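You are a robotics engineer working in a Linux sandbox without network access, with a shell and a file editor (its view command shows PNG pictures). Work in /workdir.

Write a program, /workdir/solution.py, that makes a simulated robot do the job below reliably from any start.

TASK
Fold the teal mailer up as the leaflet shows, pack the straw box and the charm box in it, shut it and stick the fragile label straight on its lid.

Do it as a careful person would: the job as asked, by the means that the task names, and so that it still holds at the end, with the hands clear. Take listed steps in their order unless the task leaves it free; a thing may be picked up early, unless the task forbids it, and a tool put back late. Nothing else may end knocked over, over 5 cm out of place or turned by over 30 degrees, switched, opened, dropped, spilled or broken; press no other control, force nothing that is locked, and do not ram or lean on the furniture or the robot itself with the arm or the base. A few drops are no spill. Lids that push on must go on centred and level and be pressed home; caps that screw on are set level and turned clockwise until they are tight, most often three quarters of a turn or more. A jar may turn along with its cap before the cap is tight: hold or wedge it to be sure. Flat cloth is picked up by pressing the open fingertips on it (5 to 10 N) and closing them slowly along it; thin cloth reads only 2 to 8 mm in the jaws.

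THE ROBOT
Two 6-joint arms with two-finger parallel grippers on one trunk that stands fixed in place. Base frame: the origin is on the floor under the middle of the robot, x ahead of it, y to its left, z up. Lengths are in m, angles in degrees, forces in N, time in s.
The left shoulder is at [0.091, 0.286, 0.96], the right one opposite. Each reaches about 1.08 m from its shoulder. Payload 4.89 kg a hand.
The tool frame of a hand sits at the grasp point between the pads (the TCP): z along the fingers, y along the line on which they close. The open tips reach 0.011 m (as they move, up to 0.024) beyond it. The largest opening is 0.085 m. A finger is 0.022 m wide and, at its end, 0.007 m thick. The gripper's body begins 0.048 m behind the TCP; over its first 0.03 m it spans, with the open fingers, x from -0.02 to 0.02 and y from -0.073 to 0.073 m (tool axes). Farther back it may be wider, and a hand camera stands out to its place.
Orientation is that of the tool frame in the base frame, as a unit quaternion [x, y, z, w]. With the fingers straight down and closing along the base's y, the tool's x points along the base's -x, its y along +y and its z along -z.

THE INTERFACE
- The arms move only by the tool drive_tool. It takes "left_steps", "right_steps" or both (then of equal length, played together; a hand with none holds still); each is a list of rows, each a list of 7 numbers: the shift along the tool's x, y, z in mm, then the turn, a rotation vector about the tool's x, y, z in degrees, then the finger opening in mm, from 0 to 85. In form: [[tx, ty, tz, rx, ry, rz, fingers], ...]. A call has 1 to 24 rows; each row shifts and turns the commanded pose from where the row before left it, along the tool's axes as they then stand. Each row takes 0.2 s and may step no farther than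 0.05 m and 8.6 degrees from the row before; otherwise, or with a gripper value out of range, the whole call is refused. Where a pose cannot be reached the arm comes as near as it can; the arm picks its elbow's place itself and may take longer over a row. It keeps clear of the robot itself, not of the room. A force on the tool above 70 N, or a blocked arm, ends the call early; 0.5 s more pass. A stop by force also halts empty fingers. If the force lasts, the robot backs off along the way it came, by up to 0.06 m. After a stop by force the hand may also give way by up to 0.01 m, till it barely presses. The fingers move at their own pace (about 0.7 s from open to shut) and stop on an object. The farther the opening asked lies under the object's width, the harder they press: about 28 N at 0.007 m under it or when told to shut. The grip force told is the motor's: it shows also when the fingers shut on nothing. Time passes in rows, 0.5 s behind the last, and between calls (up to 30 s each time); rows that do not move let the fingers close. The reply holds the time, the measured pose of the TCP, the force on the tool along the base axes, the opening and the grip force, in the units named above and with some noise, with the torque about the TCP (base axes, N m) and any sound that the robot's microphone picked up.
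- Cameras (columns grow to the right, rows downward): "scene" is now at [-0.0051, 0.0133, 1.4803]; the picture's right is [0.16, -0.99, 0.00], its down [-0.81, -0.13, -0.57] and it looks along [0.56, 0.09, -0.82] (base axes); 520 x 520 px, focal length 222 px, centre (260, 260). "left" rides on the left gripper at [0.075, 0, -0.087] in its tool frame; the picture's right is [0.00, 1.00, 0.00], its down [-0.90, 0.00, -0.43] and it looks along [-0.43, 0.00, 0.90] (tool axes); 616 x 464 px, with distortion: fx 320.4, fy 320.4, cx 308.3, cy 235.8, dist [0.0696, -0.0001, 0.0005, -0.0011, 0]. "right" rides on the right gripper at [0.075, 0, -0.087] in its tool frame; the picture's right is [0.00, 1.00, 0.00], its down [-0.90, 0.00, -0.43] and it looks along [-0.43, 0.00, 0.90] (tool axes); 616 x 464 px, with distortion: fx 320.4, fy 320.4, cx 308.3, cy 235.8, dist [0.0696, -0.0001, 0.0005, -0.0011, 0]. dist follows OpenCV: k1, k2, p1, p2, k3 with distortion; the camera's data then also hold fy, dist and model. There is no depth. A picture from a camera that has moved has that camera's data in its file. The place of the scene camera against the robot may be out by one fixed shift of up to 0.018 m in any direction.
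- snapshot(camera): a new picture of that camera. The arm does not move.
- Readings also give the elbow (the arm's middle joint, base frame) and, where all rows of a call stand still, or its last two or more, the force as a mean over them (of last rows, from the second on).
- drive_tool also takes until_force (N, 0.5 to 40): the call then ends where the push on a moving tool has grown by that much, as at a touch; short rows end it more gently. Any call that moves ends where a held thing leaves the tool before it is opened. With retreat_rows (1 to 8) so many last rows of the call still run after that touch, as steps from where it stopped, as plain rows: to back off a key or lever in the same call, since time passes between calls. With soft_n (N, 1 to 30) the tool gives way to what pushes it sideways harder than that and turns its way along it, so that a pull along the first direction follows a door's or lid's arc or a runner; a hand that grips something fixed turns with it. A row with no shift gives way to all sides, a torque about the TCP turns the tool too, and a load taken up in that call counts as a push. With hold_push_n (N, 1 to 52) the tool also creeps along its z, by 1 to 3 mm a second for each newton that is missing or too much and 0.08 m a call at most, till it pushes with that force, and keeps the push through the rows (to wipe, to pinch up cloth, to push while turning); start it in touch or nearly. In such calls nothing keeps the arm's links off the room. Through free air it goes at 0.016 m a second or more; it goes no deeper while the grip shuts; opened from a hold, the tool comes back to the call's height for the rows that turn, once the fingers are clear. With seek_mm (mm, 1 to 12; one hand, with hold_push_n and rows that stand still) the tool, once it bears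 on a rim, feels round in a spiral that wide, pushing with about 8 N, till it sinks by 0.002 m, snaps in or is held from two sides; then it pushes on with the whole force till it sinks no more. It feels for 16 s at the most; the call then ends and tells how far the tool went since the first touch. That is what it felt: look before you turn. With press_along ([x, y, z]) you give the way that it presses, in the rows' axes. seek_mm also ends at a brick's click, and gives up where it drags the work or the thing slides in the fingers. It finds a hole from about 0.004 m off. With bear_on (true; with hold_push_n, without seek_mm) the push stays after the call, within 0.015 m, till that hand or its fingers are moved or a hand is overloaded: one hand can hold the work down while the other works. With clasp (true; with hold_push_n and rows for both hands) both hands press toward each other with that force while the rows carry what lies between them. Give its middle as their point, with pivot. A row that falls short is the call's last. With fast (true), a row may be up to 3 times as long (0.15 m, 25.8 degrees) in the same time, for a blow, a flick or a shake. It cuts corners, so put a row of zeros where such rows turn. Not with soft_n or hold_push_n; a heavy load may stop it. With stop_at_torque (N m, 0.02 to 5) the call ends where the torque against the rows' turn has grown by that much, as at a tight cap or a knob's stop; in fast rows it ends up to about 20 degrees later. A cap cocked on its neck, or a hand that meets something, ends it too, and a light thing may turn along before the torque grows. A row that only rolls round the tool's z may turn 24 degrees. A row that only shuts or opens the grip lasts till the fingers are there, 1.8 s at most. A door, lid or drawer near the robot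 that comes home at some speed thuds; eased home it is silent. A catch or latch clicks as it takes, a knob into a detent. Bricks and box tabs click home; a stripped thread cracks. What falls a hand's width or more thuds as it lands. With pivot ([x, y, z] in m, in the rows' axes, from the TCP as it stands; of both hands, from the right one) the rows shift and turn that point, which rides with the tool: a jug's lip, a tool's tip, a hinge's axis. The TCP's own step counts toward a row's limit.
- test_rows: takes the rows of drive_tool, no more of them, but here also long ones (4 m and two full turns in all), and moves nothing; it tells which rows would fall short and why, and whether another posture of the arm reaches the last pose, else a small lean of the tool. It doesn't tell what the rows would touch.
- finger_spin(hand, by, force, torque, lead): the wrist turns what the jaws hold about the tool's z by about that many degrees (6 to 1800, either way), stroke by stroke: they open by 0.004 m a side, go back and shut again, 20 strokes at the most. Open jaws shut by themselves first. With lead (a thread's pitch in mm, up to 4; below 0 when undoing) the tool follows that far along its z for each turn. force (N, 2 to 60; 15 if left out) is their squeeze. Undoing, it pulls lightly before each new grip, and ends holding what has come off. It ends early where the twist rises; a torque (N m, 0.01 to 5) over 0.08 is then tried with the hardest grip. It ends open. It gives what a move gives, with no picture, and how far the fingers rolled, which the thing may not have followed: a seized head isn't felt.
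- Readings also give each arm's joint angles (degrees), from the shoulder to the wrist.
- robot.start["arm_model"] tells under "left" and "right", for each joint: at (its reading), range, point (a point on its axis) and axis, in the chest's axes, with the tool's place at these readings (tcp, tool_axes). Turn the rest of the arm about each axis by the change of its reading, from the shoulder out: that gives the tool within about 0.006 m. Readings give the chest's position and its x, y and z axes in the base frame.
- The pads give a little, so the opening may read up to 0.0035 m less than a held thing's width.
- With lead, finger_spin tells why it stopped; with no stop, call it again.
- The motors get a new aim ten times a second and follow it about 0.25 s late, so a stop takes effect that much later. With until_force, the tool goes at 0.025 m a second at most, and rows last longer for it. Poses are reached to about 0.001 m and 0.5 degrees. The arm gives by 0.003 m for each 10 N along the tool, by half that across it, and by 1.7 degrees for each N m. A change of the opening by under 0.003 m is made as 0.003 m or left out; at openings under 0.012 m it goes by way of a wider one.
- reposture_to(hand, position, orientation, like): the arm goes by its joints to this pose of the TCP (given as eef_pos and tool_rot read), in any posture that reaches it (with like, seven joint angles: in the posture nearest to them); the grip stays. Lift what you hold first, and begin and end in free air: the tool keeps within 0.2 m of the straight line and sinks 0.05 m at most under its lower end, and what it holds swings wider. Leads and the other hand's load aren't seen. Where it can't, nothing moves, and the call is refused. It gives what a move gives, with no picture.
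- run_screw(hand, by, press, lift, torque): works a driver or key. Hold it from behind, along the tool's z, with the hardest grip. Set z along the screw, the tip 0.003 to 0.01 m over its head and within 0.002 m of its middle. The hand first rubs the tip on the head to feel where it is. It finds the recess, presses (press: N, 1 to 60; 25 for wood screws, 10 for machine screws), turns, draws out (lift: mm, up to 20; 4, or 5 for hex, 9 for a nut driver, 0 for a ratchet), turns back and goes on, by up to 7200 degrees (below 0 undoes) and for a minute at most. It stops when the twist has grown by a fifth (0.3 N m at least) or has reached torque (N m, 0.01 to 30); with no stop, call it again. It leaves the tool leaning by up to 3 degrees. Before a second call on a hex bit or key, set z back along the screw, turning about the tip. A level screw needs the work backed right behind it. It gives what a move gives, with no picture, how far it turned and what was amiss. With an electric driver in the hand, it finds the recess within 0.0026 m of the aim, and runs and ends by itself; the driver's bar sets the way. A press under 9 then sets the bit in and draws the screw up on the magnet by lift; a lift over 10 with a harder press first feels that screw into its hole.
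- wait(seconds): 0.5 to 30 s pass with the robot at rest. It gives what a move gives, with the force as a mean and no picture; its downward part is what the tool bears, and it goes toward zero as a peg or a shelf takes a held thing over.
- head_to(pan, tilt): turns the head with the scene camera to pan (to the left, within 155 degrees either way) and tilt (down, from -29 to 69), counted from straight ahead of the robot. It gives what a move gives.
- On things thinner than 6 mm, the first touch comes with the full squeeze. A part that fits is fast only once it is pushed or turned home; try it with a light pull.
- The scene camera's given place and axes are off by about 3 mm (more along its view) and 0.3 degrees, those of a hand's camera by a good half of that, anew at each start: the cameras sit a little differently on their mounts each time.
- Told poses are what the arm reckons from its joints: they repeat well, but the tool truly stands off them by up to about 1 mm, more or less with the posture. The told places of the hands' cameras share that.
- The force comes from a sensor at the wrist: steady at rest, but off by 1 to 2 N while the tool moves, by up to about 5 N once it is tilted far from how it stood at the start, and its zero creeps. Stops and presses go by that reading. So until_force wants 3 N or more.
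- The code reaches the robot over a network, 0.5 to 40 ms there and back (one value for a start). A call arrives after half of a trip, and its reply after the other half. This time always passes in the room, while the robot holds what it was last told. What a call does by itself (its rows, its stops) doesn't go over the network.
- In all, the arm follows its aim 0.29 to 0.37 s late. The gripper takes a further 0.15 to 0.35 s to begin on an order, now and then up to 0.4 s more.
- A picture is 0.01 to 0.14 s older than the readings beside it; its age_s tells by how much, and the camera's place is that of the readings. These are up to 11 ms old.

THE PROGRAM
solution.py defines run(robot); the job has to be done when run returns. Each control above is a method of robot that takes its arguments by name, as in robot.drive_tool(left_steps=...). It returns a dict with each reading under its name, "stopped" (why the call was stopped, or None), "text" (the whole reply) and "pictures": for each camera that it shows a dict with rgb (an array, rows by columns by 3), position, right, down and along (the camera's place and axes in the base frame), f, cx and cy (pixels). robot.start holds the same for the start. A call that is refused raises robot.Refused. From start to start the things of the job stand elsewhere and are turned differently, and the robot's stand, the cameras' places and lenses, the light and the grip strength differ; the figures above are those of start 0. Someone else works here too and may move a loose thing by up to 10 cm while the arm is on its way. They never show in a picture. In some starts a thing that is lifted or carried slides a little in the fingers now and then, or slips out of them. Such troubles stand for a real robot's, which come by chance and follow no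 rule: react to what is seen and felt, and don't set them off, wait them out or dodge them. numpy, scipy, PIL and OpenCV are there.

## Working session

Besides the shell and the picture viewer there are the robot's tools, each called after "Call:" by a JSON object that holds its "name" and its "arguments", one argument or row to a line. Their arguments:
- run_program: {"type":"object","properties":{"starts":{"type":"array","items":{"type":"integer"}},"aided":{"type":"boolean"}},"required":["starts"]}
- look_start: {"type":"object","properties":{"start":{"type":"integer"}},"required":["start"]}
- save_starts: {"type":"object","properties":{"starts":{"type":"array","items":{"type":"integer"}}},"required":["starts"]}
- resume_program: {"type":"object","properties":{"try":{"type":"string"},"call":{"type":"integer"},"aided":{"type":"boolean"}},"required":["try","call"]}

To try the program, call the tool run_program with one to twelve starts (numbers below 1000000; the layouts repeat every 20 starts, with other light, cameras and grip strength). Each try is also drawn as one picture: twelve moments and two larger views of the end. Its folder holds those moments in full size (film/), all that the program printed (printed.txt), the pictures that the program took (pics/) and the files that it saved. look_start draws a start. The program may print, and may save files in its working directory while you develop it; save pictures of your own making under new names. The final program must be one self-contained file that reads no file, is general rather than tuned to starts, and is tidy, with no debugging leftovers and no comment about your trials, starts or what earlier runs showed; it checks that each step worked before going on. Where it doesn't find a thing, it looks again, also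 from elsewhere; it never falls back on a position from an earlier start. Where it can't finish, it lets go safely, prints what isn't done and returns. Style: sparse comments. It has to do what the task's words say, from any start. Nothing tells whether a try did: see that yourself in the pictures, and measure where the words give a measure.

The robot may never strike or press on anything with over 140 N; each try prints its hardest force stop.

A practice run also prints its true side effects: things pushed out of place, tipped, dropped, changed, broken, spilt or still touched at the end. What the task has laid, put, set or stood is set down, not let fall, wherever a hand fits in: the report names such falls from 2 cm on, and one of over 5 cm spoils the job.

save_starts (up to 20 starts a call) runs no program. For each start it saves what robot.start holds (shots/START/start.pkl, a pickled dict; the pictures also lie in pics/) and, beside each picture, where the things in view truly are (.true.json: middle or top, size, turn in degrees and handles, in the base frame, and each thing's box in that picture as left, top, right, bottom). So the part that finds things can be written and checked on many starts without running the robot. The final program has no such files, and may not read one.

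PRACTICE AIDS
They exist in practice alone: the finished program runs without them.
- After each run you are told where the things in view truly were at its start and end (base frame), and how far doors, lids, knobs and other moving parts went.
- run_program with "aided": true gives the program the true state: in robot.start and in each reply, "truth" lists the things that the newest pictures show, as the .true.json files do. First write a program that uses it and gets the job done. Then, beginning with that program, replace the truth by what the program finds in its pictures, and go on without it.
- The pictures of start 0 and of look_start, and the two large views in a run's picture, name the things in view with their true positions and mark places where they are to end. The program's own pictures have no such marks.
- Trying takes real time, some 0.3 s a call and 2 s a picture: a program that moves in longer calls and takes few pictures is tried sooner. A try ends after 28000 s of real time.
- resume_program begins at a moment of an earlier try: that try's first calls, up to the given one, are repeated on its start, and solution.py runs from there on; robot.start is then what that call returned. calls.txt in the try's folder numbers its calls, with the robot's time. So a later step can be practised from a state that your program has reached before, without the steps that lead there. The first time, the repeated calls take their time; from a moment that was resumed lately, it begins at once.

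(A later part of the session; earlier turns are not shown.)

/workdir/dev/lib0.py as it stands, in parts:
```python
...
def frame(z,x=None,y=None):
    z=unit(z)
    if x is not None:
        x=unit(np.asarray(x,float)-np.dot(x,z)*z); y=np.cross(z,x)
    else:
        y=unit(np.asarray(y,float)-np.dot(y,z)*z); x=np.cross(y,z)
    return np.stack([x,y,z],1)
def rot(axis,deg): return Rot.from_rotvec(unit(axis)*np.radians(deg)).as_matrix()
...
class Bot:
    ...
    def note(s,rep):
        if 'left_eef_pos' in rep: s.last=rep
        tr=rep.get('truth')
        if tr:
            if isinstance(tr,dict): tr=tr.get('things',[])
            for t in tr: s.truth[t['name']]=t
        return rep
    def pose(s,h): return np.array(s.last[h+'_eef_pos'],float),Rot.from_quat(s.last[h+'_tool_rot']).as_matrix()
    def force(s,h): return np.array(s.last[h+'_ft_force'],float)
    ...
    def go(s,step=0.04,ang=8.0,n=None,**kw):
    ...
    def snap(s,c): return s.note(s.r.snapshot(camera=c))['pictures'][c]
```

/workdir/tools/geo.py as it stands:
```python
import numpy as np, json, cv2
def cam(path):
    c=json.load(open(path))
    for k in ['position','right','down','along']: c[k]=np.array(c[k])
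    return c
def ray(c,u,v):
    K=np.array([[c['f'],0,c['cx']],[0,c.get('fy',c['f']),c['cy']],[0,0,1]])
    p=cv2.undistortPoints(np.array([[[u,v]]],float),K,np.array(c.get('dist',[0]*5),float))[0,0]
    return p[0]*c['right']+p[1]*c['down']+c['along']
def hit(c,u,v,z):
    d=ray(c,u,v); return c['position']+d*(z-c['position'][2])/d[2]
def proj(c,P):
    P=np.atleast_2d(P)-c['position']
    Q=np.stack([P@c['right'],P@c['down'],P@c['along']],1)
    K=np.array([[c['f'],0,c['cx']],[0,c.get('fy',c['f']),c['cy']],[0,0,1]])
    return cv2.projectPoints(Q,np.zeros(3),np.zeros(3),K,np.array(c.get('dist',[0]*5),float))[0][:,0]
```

View /workdir/view/a.png

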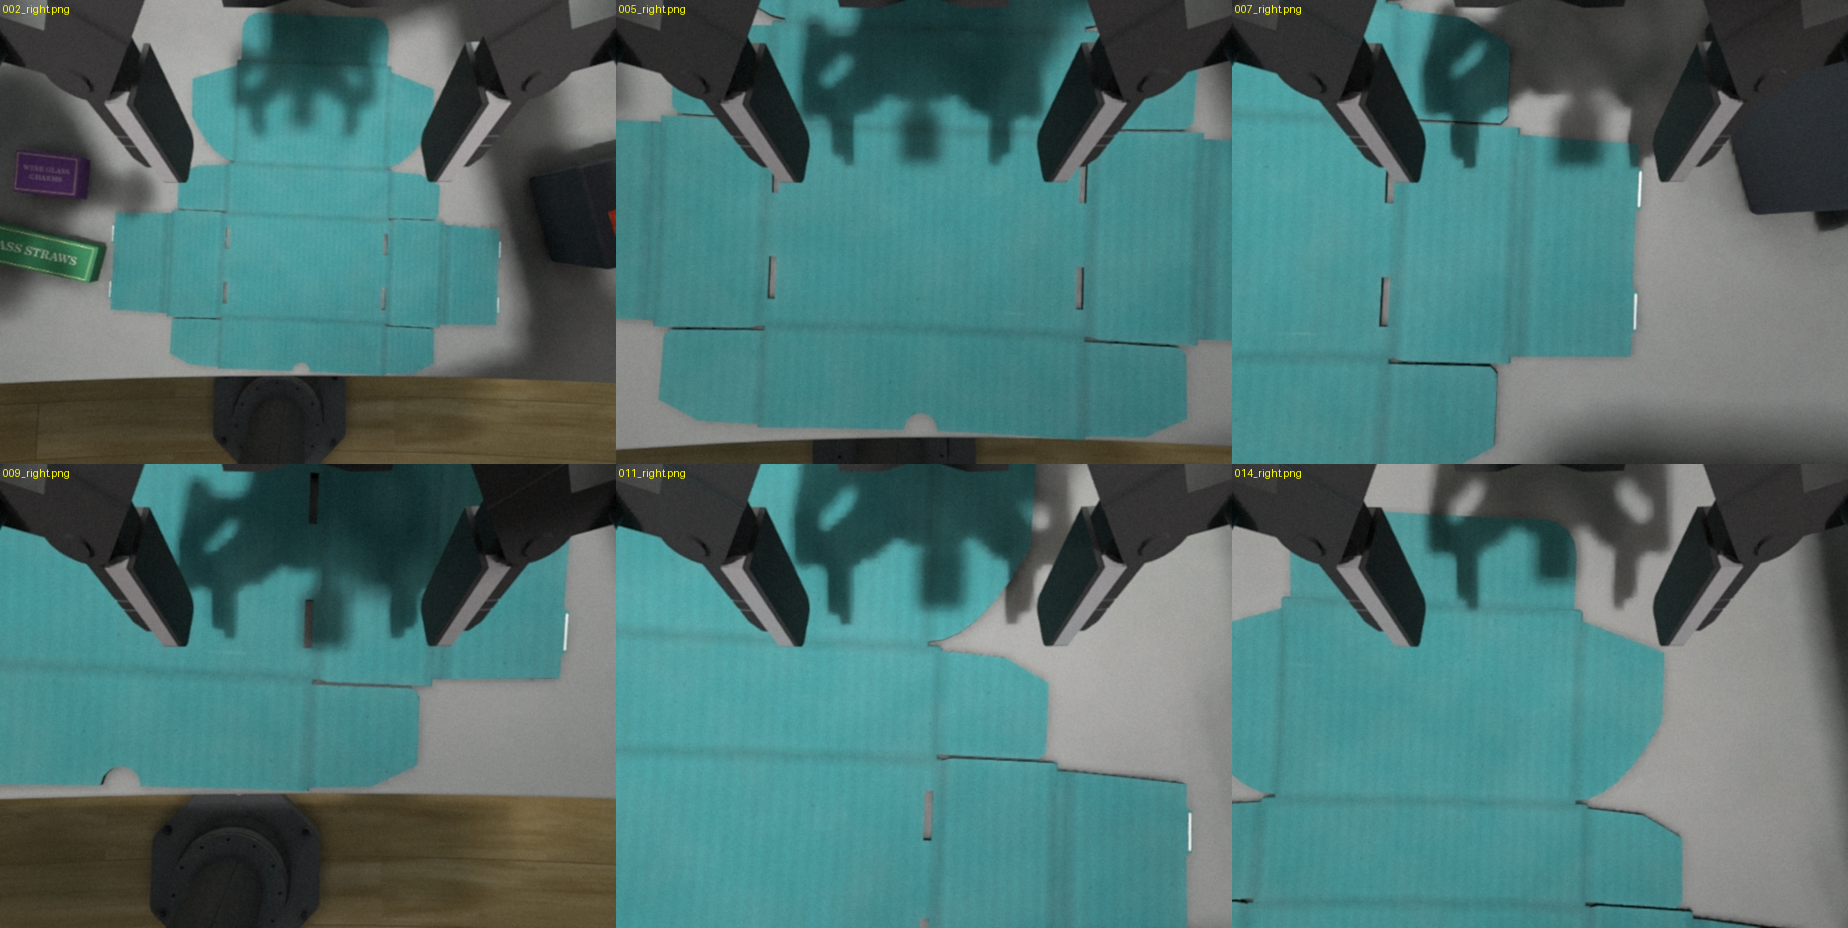

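View /workdir/view/b.png

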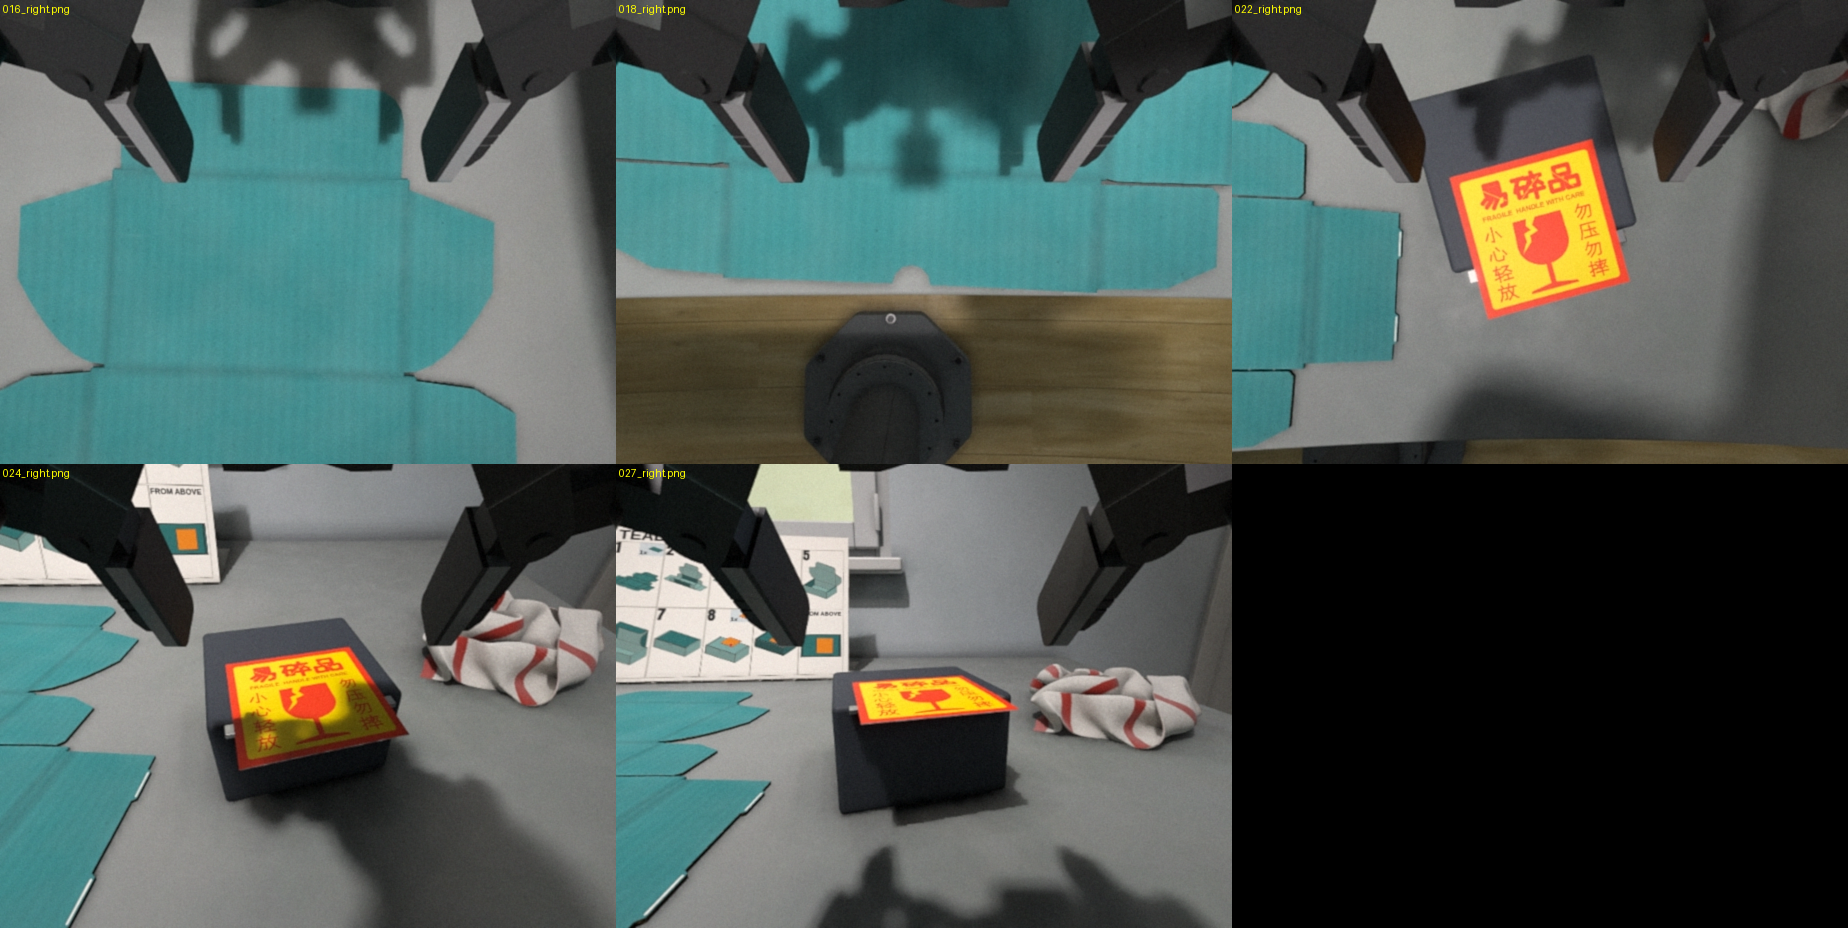

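View /workdir/view/c.png

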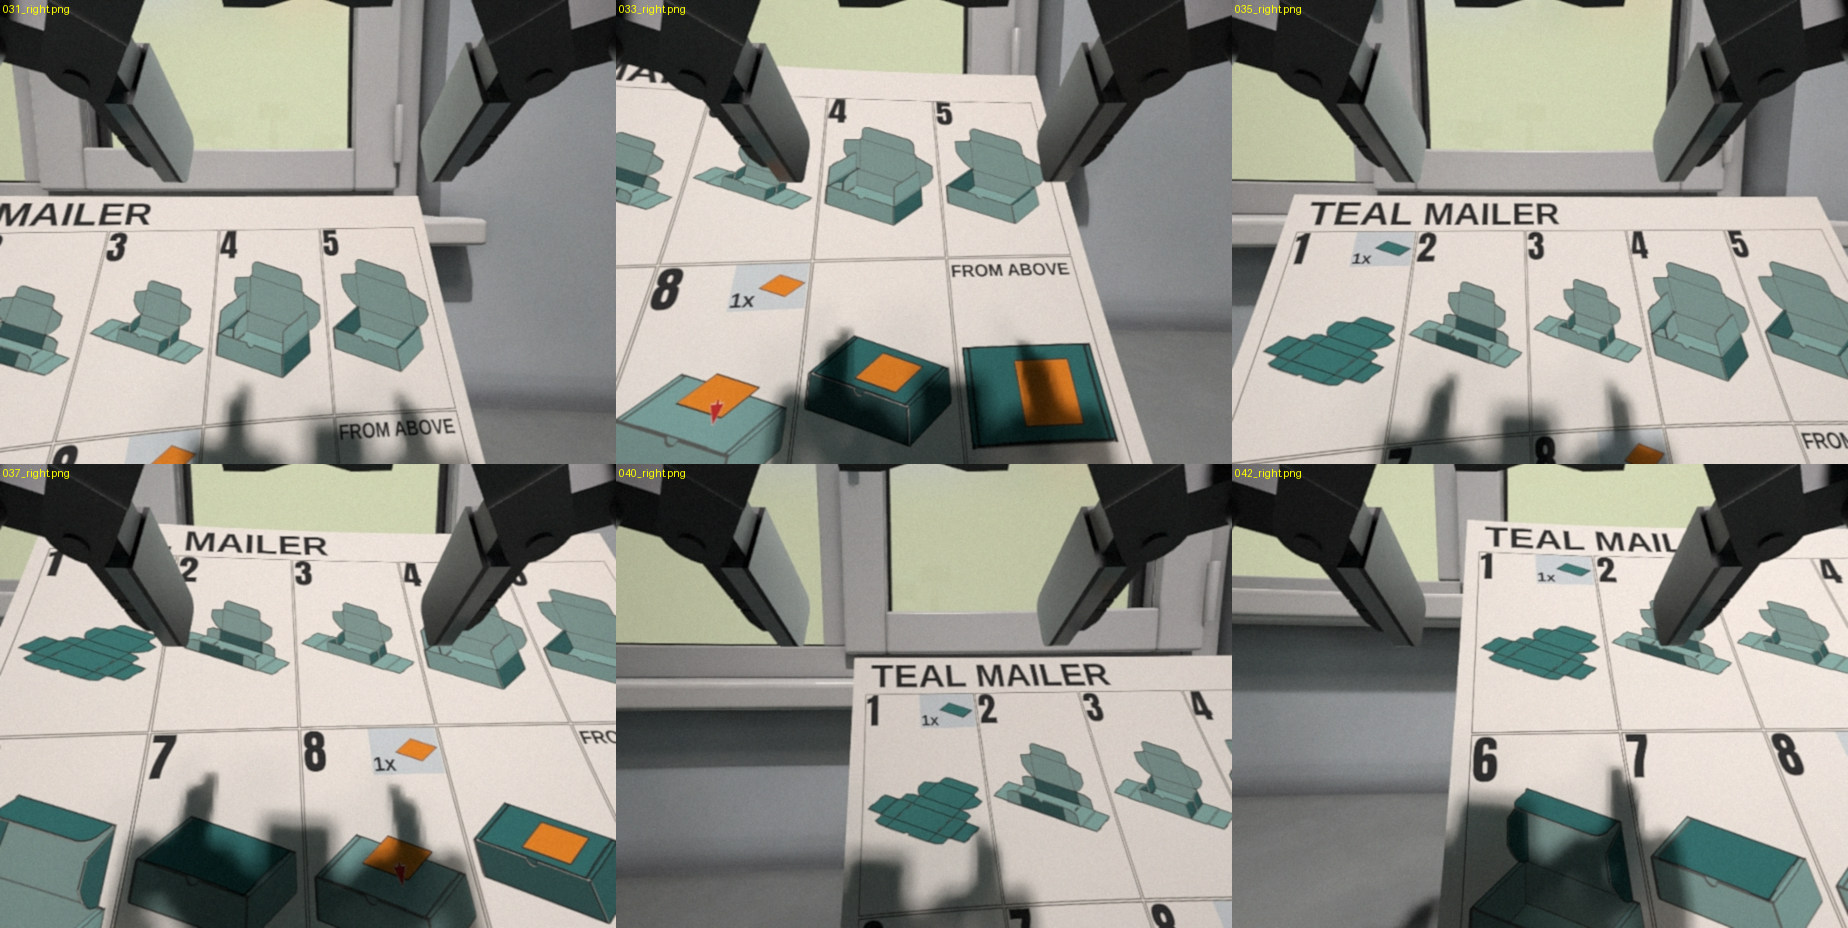

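```bash
cd /workdir; cat > tools/ortho.py <<'E'
import sys; sys.path.insert(0,'tools')
from geo import *
from PIL import Image
def ortho(f,o,ex,ey,xr,yr,res):
    c=cam(f.replace('.png','.json')); im=np.array(Image.open(f).convert('RGB'))
    xs=np.arange(xr[0],xr[1],res); ys=np.arange(yr[1],yr[0],-res)
    X,Y=np.meshgrid(xs,ys); P=o+X.reshape(-1,1)*ex+Y.reshape(-1,1)*ey
    Q=P-c['position']; z=Q@c['along']; a=Q@c['right']/z; b=Q@c['down']/z
    k1,k2,p1,p2,k3=c.get('dist',[0]*5); r2=a*a+b*b; g=1+k1*r2+k2*r2*r2
    u=(a*g+2*p1*a*b+p2*(r2+2*a*a))*c['f']+c['cx']; v=(b*g+p1*(r2+2*b*b)+2*p2*a*b)*c.get('fy',c['f'])+c['cy']
    u[z<0]=-10
    return cv2.remap(im,u.reshape(X.shape).astype('f4'),v.reshape(X.shape).astype('f4'),cv2.INTER_CUBIC)
def grid(im,xr,yr,res,step=0.02):
    im=im.copy(); ov=im.copy()
    for x in np.arange(np.ceil(xr[0]/step)*step,xr[1],step):
        u=int(round((x-xr[0])/res)); cv2.line(ov,(u,0),(u,im.shape[0]),(255,255,0),1); cv2.putText(im,'%d'%round(x*1000),(u+1,10),0,0.35,(255,0,0),1)
    for y in np.arange(np.ceil(yr[0]/step)*step,yr[1],step):
        v=int(round((yr[1]-y)/res)); cv2.line(ov,(0,v),(im.shape[1],v),(255,255,0),1); cv2.putText(im,'%d'%round(y*1000),(0,v-1),0,0.35,(255,0,0),1)
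    return cv2.addWeighted(im,0.8,ov,0.2,0)
E
python3 - <<'E'
import sys; sys.path.insert(0,'tools')
from ortho import *
import re
txt=open('runs/003_start11/printed.txt').read(); T=json.loads(txt[txt.index('{"teal'):].strip().split('\n')[0])
yaw=np.radians(-92.3); ex=np.array([np.cos(yaw),np.sin(yaw),0]); ey=np.array([-np.sin(yaw),np.cos(yaw),0]); o=np.array([0.559,-0.0885,0.743])
for n,t in T.items():
    if 'pivot' in t:
        f=lambda p:np.round([(np.array(p)-o)@ex*1000,(np.array(p)-o)@ey*1000],1)
        print(n,'c',f(t['centre']),'piv',f(t['pivot']),'h',[f(h) for h in t.get('handles',[])])
xr=(-0.26,0.26); yr=(-0.15,0.34); res=0.0004
Image.fromarray(grid(ortho('runs/003_start11/pics/002_right.png',o,ex,ey,xr,yr,res),xr,yr,res)).save('view/a.png')
xr=(0.06,0.26); yr=(-0.14,0.14); res=0.00025
a=[grid(ortho(f'runs/003_start11/pics/{k}_right.png',o,ex,ey,xr,yr,res),xr,yr,res,0.01) for k in('009','011')]
Image.fromarray(np.hstack(a)).save('view/b.png')
xr=(-0.17,0.17); yr=(0.11,0.34); res=0.00025
Image.fromarray(grid(ortho('runs/003_start11/pics/016_right.png',o,ex,ey,xr,yr,res),xr,yr,res,0.01)).save('view/c.png')
E
```

```text
teal mailer right inner wall c [211.7  -0.5] piv [179.7  -0.8] h [array([236.7,  -0.5])]
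teal mailer right wall top c [176.7  -0.9] piv [173.6  -0. ] h []
teal mailer right back ear c [134.7  97.5] piv [104.6  99.3] h [array([158.9,  93.5])]
teal mailer right outer wall c [140.6  -0.4] piv [108.6  -0.6] h []
teal mailer left inner wall c [-212.6   -0.5] piv [-180.6   -0.2] h [array([-236.7,   -0.5])]
teal mailer left wall top c [-1.766e+02 -1.000e-01] piv [-173.6    0. ] h []
teal mailer left outer wall c [-140.6   -0.6] piv [-108.6   -0.4] h []
teal mailer right lid wing c [121.7 197. ] piv [ 96.8 194. ] h [array([145.1, 212. ])]
teal mailer left front ear c [-134.7  -98.5] piv [-104.6 -100.3] h [array([-159.8,  -94.5])]
teal mailer right front ear c [134.6 -98.7] piv [104.6 -99.9] h [array([159.4, -94.7])]
teal mailer back wall c [-0.5 99.1] piv [-0.2 66. ] h []
teal mailer lid c [ -0.4 196.1] piv [  0.2 131.1] h []
teal mailer left back ear c [-134.5   97.7] piv [-104.6   99.9] h [array([-159.4,   93.7])]
teal mailer left lid wing c [-121.5  197.3] piv [-97.4 194.2] h [array([-145.1,  211.3])]
teal mailer front wall c [ -0.5 -99.1] piv [  0.2 -67. ] h []
teal mailer tuck flap c [-1.000e-01  2.902e+02] piv [  0.  261.2] h [array([  0. , 311.3])]
```

View /workdir/view/a.png

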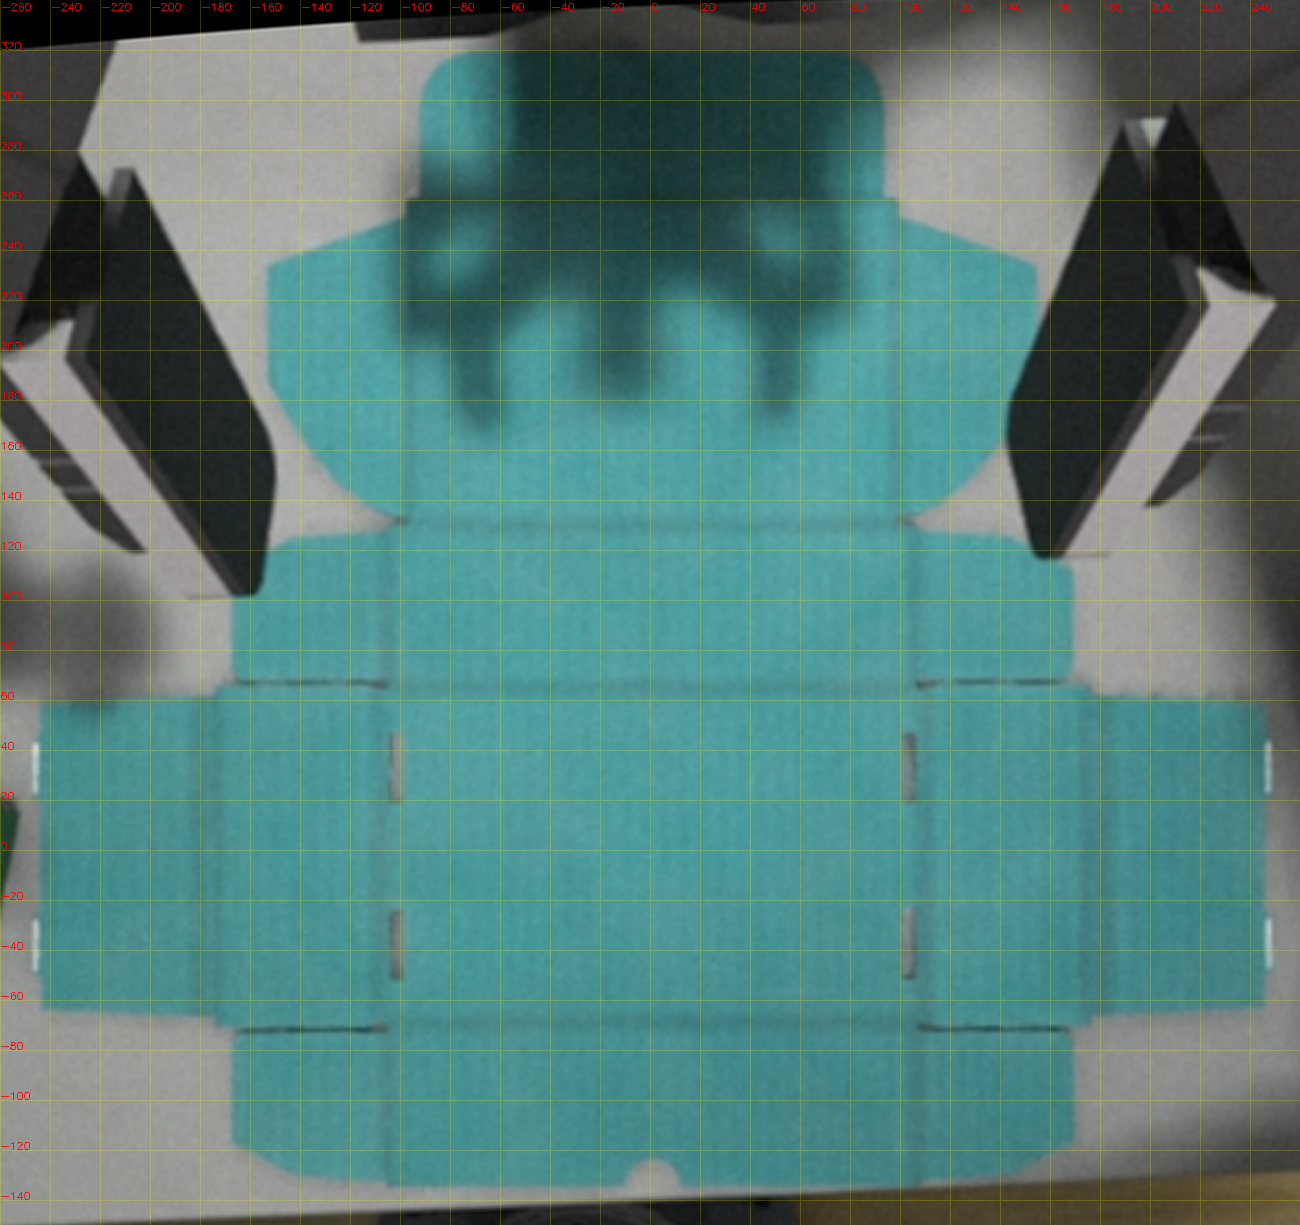

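View /workdir/view/b.png

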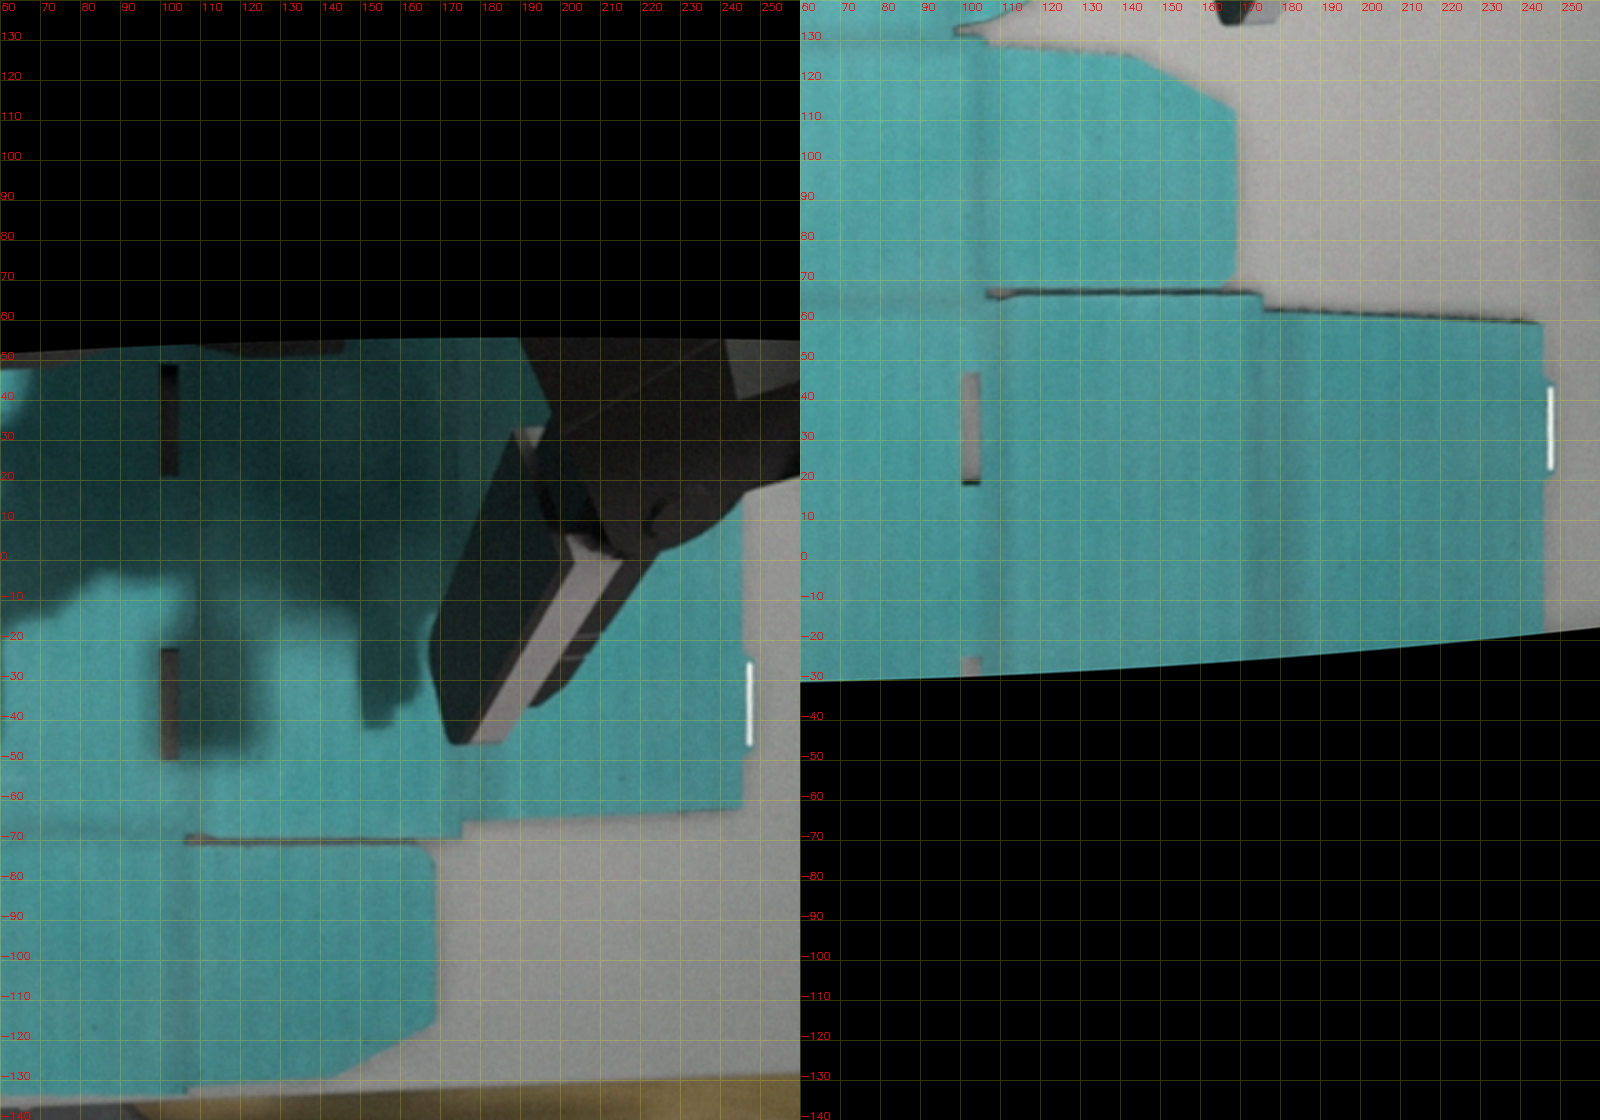

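View /workdir/view/c.png

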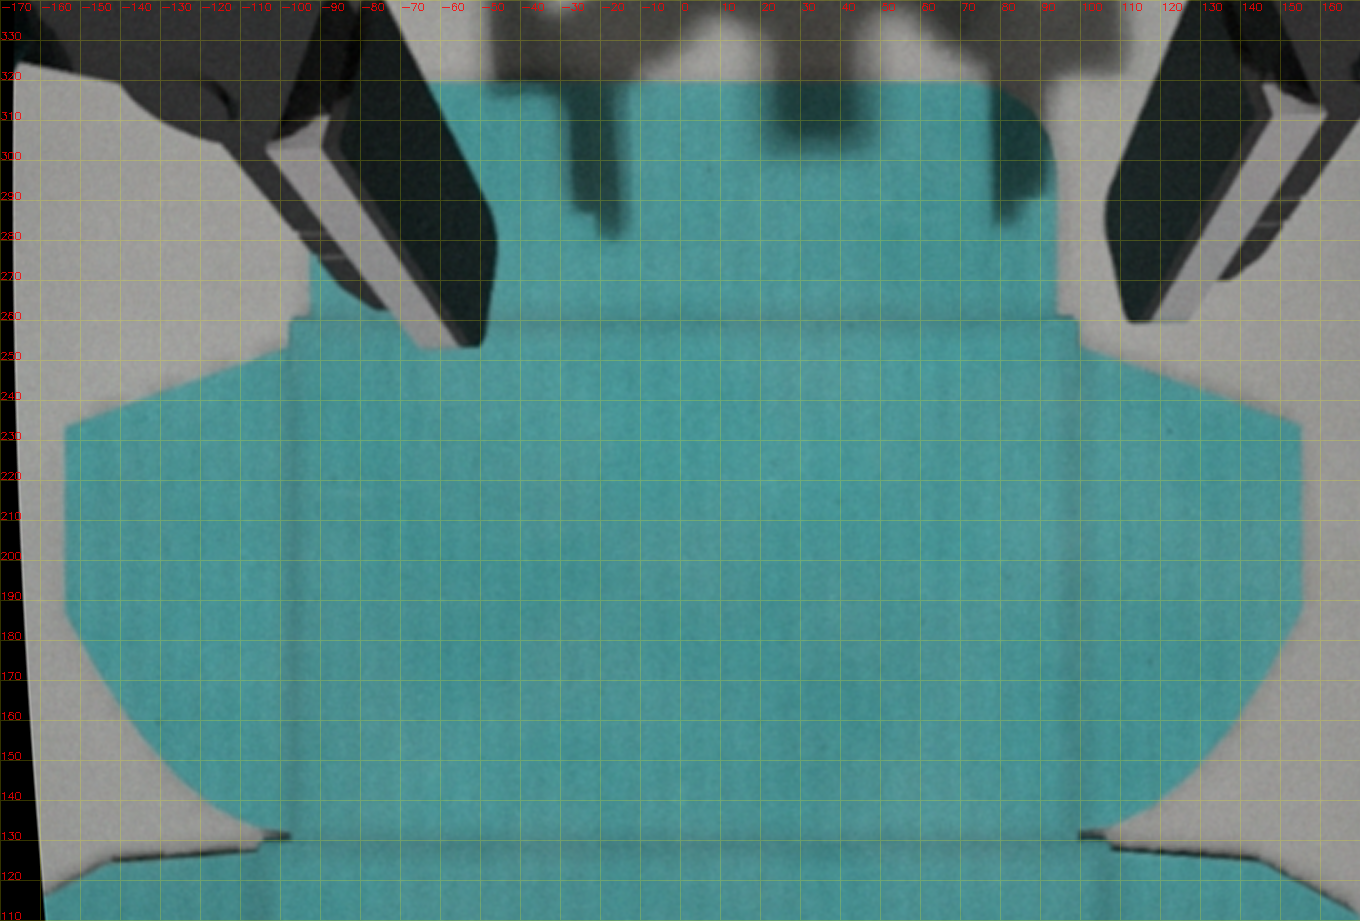

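```bash
cd /workdir; python3 -c "import mujoco" ; python3 -c "import matplotlib"; python3 -c "import numba"; which gcc g++; cat > dev/lib1.py <<'E'

def reach(w):
    dy=37-(85.4-w)/2
    return (11+np.sqrt(57.5**2-dy*dy)-44)/1000
FLAT={'front wall':(0,-66.5),'back wall':(0,66.5),'left outer wall':(-108.4,0),'right outer wall':(108.4,0)}
class M:
    def __init__(s,b): s.b=b; s.update()
    def update(s):
        T=s.b.truth; m=T['teal mailer']; s.o=np.array([*m['centre'][:2],0.74]); yaw=np.radians(m['yaw'])
        s.set(s.o,yaw)
    def set(s,o,yaw):
        s.o=np.array([o[0],o[1],0.74]); s.yaw=yaw; s.R=rot([0,0,1],np.degrees(yaw))
    def p(s,x,y,z): return s.o+s.R@np.array([x,y,z])/1000
    def d(s,x,y,z): return s.R@np.array([x,y,z],float)
    def inv(s,p): return s.R.T@(np.asarray(p)-s.o)*1000
    def tip(s,xyz,R,w=0,off=(0,0,0)):
        Q=s.R@R
        return (s.p(*xyz)-Q@(np.array(off)/1000+[0,0,reach(w)]),Q,w)
    def where(s,h,off=(0,0,0)):
        p,R=s.b.pose(h); w=s.b.last[h+'_gripper_width']*1000
        return s.inv(p+R@(np.array(off)/1000+[0,0,reach(w)]))
    def f(s,h): return s.R.T@s.b.force(h)
    def say(s,tag='',hands=('left','right')):
        t=s.b.last['text']; snd=[l for l in t.split('\n') if 'sound' in l or 'hear' in l]
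        print(tag,' | '.join('%s %s F%s w%.1f'%(h[0],np.round(s.where(h),1),np.round(s.f(h),1),s.b.last[h+'_gripper_width']*1000) for h in hands),s.b.last['stopped'] or '',*snd)
    def angles(s,tag='',cam='scene'):
        if cam: rep=s.b.note(s.b.r.snapshot(camera=cam))
        else: rep=s.b.last
        tr=rep['truth']; m=s.b.truth['teal mailer']
        print(tag,'ANG',m['centre'],m['yaw'],m['tilt'],{''.join(w[0] for w in t['name'].split()[2:]):t['now'] for t in tr if 'now' in t})
np.set_printoptions(suppress=True,linewidth=200)
E
cat > dev/e2.py <<'E'
def run(robot):
    b=Bot(robot); m=M(b)
    RL=rot([0,1,0],-30)@frame([0,0,-1],x=[0,-1,0])
    RR=rot([0,1,0],15)@frame([0,0,-1],x=[0,-1,0])
    RR=frame([0,0,-1],x=[0,-1,0])
    b.go(left=m.tip((-75,10,80),RL),right=m.tip((75,-152,60),RR)); m.say('over')
    b.go(left=m.tip((-75,10,14),RL),right=m.tip((75,-152,8),RR)); m.say('near')
    b.go(left=m.tip((-75,10,0),RL),step=0.002,until_force=12); m.say('press'); print(b.last['text'])
    b.note(robot.wait(seconds=0.5)); m.say('w')
    b.go(right=m.tip((75,-152,-4),RR),step=0.001,until_force=3); m.say('touch')
    b.note(robot.wait(seconds=0.5)); m.say('w')
    b.go(right=m.tip((75,-152,0.7),RR)); m.say('up')
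    for y in (-146,-144,-143,-142,-141):
        b.go(right=m.tip((75,y,0.7),RR)); m.say('in')
        if m.f('right')[1]<-4: break
    r=-(y+11)-66.5
    for a in (3,6,10,20,30,45,60):
        t=np.radians(a)
        b.go(right=m.tip((75,-66.5-r*np.cos(t)-11,0.7+r*np.sin(t)),RR),step=0.003); m.say('arc %d'%a); m.angles(cam=None)
    m.angles(); b.snap('right')
    b.go(right=m.tip((75,-160,70),RR),step=0.01); m.say('off'); m.angles(); b.snap('right')
    b.note(robot.wait(seconds=5)); m.angles()
E
cat dev/lib0.py dev/lib1.py dev/e2.py > solution.py
```

```text
Traceback (most recent call last):
  File "<string>", line 1, in <module>
    import matplotlib
ModuleNotFoundError: No module named 'matplotlib'
Traceback (most recent call last):
  File "<string>", line 1, in <module>
    import numba
ModuleNotFoundError: No module named 'numba'
which: no gcc in (/usr/local/sbin:/usr/local/bin:/usr/sbin:/usr/bin:/sbin:/bin)
which: no g++ in (/usr/local/sbin:/usr/local/bin:/usr/sbin:/usr/bin:/sbin:/bin)
```

Call:
{"name": "run_program", "arguments": {
  "starts": [10],
  "aided": true
}}

```text
start 10: the program ran to its end; ended at 33 s after 26 calls; force stops 0; side effects: order box is still touched; picture: runs/004_start10/film.png
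truly, at the start (base frame, m): teal mailer middle [0.615, 0.034, 0.741], turned -86.0 degrees; straw box middle [0.575, 0.396, 0.749], turned -69.0 degrees; teal mailer inside top [0.619, 0.034, 0.743], turned -86.0 degrees; charm box middle [0.681, 0.387, 0.75], turned -96.0 degrees; fragile label middle [0.612, -0.296, 0.815], turned -103.0 degrees; teal mailer right front ear middle [0.528, -0.108, 0.741], turned to -0.0 degrees (shut 90.0, open 0.0); teal mailer right wall top middle [0.629, -0.142, 0.741], turned to 0.0 degrees (shut 90.0, open 0.0); teal mailer right outer wall middle [0.626, -0.107, 0.741], turned to 0.0 degrees (shut 90.0, open 0.0); teal mailer right inner wall middle [0.631, -0.178, 0.741], turned to 0.0 degrees (shut 90.0, open 0.0); label feeder middle [0.649, -0.305, 0.777], turned -103.0 degrees; teal mailer front wall middle [0.517, 0.026, 0.741], turned to 0.0 degrees (shut 90.0, open 0.0); teal mailer right back ear middle [0.723, -0.093, 0.741], turned to 0.0 degrees (shut 90.0, open 0.0); teal mailer left front ear middle [0.507, 0.161, 0.741], turned to -0.0 degrees (shut 90.0, open 0.0); teal mailer left inner wall middle [0.599, 0.246, 0.741], turned to 0.0 degrees (shut 90.0, open 0.0); teal mailer left wall top middle [0.602, 0.21, 0.741], turned to 0.0 degrees (shut 90.0, open 0.0); teal mailer left outer wall middle [0.604, 0.175, 0.741], turned to 0.0 degrees (shut 90.0, open 0.0)
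truly, at the end (base frame, m): teal mailer middle [0.616, 0.034, 0.741], turned -85.0 degrees; straw box middle [0.575, 0.396, 0.749], turned -69.0 degrees; teal mailer inside top [0.62, 0.034, 0.743], turned -85.0 degrees; charm box middle [0.681, 0.387, 0.75], turned -96.0 degrees; fragile label middle [0.612, -0.296, 0.815], turned -103.0 degrees; teal mailer left outer wall middle [0.604, 0.175, 0.741], turned to 0.0 degrees (shut 90.0, open 0.0); teal mailer left wall top middle [0.601, 0.21, 0.741], turned to -0.0 degrees (shut 90.0, open 0.0); teal mailer left back ear middle [0.702, 0.177, 0.742], turned to 0.0 degrees (shut 90.0, open 0.0); teal mailer left front ear middle [0.507, 0.161, 0.742], turned to 0.0 degrees (shut 90.0, open 0.0); teal mailer back wall middle [0.715, 0.042, 0.741], turned to 0.0 degrees (shut 90.0, open 0.0); teal mailer left inner wall middle [0.598, 0.246, 0.741], turned to -0.0 degrees (shut 90.0, open 0.0); teal mailer right front ear middle [0.529, -0.108, 0.742], turned to 0.0 degrees (shut 90.0, open 0.0); teal mailer front wall middle [0.517, 0.026, 0.742], turned to 0.0 degrees (shut 90.0, open 0.0); teal mailer left lid wing middle [0.803, 0.171, 0.741], turned to 0.0 degrees (shut 90.0, open 0.0); teal mailer right outer wall middle [0.627, -0.106, 0.742], turned to 0.0 degrees (shut 90.0, open 0.0); teal mailer lid middle [0.812, 0.05, 0.741], turned to -0.0 degrees (shut 90.0, open 0.0)
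truly, parts that move: teal mailer right front ear turns from 90 (shut) to 0 (open) degrees: -0 at the start, -0 to -0 on the way, 0 at the end; teal mailer right wall top turns from 90 (shut) to 0 (open) degrees: 0 at the start, 0 to 0 on the way, -0 at the end; teal mailer right outer wall turns from 90 (shut) to 0 (open) degrees: 0 at the start, 0 to 0 on the way, 0 at the end; teal mailer right inner wall turns from 90 (shut) to 0 (open) degrees: 0 at the start, 0 to 0 on the way, 0 at the end; teal mailer front wall turns from 90 (shut) to 0 (open) degrees: 0 at the start, 0 to 0 on the way, 0 at the end; teal mailer right back ear turns from 90 (shut) to 0 (open) degrees: 0 at the start, 0 to 0 on the way, 0 at the end; teal mailer left front ear turns from 90 (shut) to 0 (open) degrees: -0 at the start, -0 to -0 on the way, 0 at the end; teal mailer left inner wall turns from 90 (shut) to 0 (open) degrees: 0 at the start, 0 to 0 on the way, -0 at the end
.8   4. ] F[-0.7  0.9  1.8] w0.0 | r [  74.8 -140.8    4.1] F[ 0.7 -0.2 -0.5] w0.0 
 ANG [0.616, 0.034, 0.741] -85.0 0 {'low': 0.0, 'rfe': -0.0, 'fw': 0.0, 'lwt': -0.0, 'lbe': 0.0, 'lfe': 0.0, 'bw': -0.0, 'liw': -0.0, 'row': -0.0, 'rwt': -0.0, 'llw': 0.0}
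arc 6 l [-74.8  10.8   4. ] F[-0.6  0.5  2. ] w0.0 | r [  75.9 -140.7    7.3] F[ 0.1 -0.1 -0.6] w0.0 
 ANG [0.616, 0.034, 0.741] -85.0 0 {'low': 0.0, 'rfe': -0.0, 'fw': 0.0, 'lwt': -0.0, 'lbe': 0.0, 'lfe': 0.0, 'bw': -0.0, 'liw': -0.0, 'row': -0.0, 'rwt': -0.0, 'llw': 0.0}
arc 10 l [-74.8  10.8   4. ] F[-0.7  0.5  1.7] w0.0 | r [  74.3 -140.7   11. ] F[ 0.3  0.5 -1. ] w0.0 
 ANG [0.616, 0.034, 0.741] -85.0 0 {'low': 0.0, 'rfe': -0.0, 'fw': 0.0, 'lwt': -0.0, 'lbe': 0.0, 'lfe': 0.0, 'bw': -0.0, 'liw': -0.0, 'row': -0.0, 'rwt': -0.0, 'llw': 0.0}
arc 20 l [-74.8  10.8   4. ] F[-0.8  0.4  1.9] w0.0 | r [  74.6 -136.5   22.8] F[-0.2 -0.1 -0.8] w0.0 
 ANG [0.616, 0.034, 0.741] -85.0 0 {'low': 0.0, 'rfe': -0.0, 'lwt': -0.0, 'fw': 0.0, 'lbe': 0.0, 'lfe': 0.0, 'bw': 0.0, 'liw': -0.0, 'row': -0.0, 'rwt': -0.0, 'llw': 0.0}
arc 30 l [-74.8  10.8   4. ] F[-0.7  0.4  2.3] w0.0 | r [  75.5 -132.5   32.8] F[-0.  -0.5 -0.6] w0.0 
 ANG [0.616, 0.034, 0.741] -85.0 0 {'low': 0.0, 'rfe': -0.0, 'lwt': -0.0, 'fw': 0.0, 'lbe': 0.0, 'lfe': 0.0, 'bw': 0.0, 'liw': -0.0, 'row': -0.0, 'rwt': -0.0, 'llw': 0.0}
arc 45 l [-74.8  10.8   4. ] F[-0.9  0.2  1.7] w0.0 | r [  74.9 -122.8   45.5] F[-0.6 -0.8 -0.5] w0.0 
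 ANG [0.616, 0.034, 0.741] -85.0 0 {'low': 0.0, 'lwt': -0.0, 'rfe': 0.0, 'lbe': 0.0, 'fw': 0.0, 'lfe': 0.0, 'bw': 0.0, 'liw': -0.0, 'row': 0.0, 'rwt': -0.0, 'llw': 0.0}
arc 60 l [-74.8  10.8   4. ] F[-0.7  0.2  2.3] w0.0 | r [  74.4 -109.7   55.6] F[ 0.1 -1.1 -0.3] w0.0 
 ANG [0.616, 0.034, 0.741] -85.0 0 {'low': 0.0, 'lwt': -0.0, 'rfe': 0.0, 'lbe': 0.0, 'fw': 0.0, 'lfe': 0.0, 'bw': 0.0, 'liw': -0.0, 'row': 0.0, 'rwt': -0.0, 'llw': 0.0}
 ANG [0.616, 0.034, 0.741] -85.0 0 {'low': 0.0, 'lwt': -0.0, 'rfe': 0.0, 'lbe': 0.0, 'fw': 0.0, 'lfe': 0.0, 'bw': 0.0, 'liw': -0.0, 'row': 0.0, 'rwt': -0.0, 'llw': 0.0}
off l [-74.8  10.8   4. ] F[-0.5  0.3  2.4] w0.0 | r [  74.6 -159.9   70.1] F[ 0.4  0.7 -0.1] w0.0 
 ANG [0.616, 0.034, 0.741] -85.0 0 {'low': 0.0, 'lwt': -0.0, 'lbe': 0.0, 'lfe': 0.0, 'bw': 0.0, 'liw': -0.0, 'rfe': 0.0, 'fw': 0.0, 'llw': 0.0, 'row': 0.0, 'l': -0.0}
 ANG [0.616, 0.034, 0.741] -85.0 0 {'low': 0.0, 'lwt': -0.0, 'lbe': 0.0, 'lfe': 0.0, 'bw': 0.0, 'liw': -0.0, 'rfe': 0.0, 'fw': 0.0, 'llw': 0.0, 'row': 0.0, 'l': -0.0}
```

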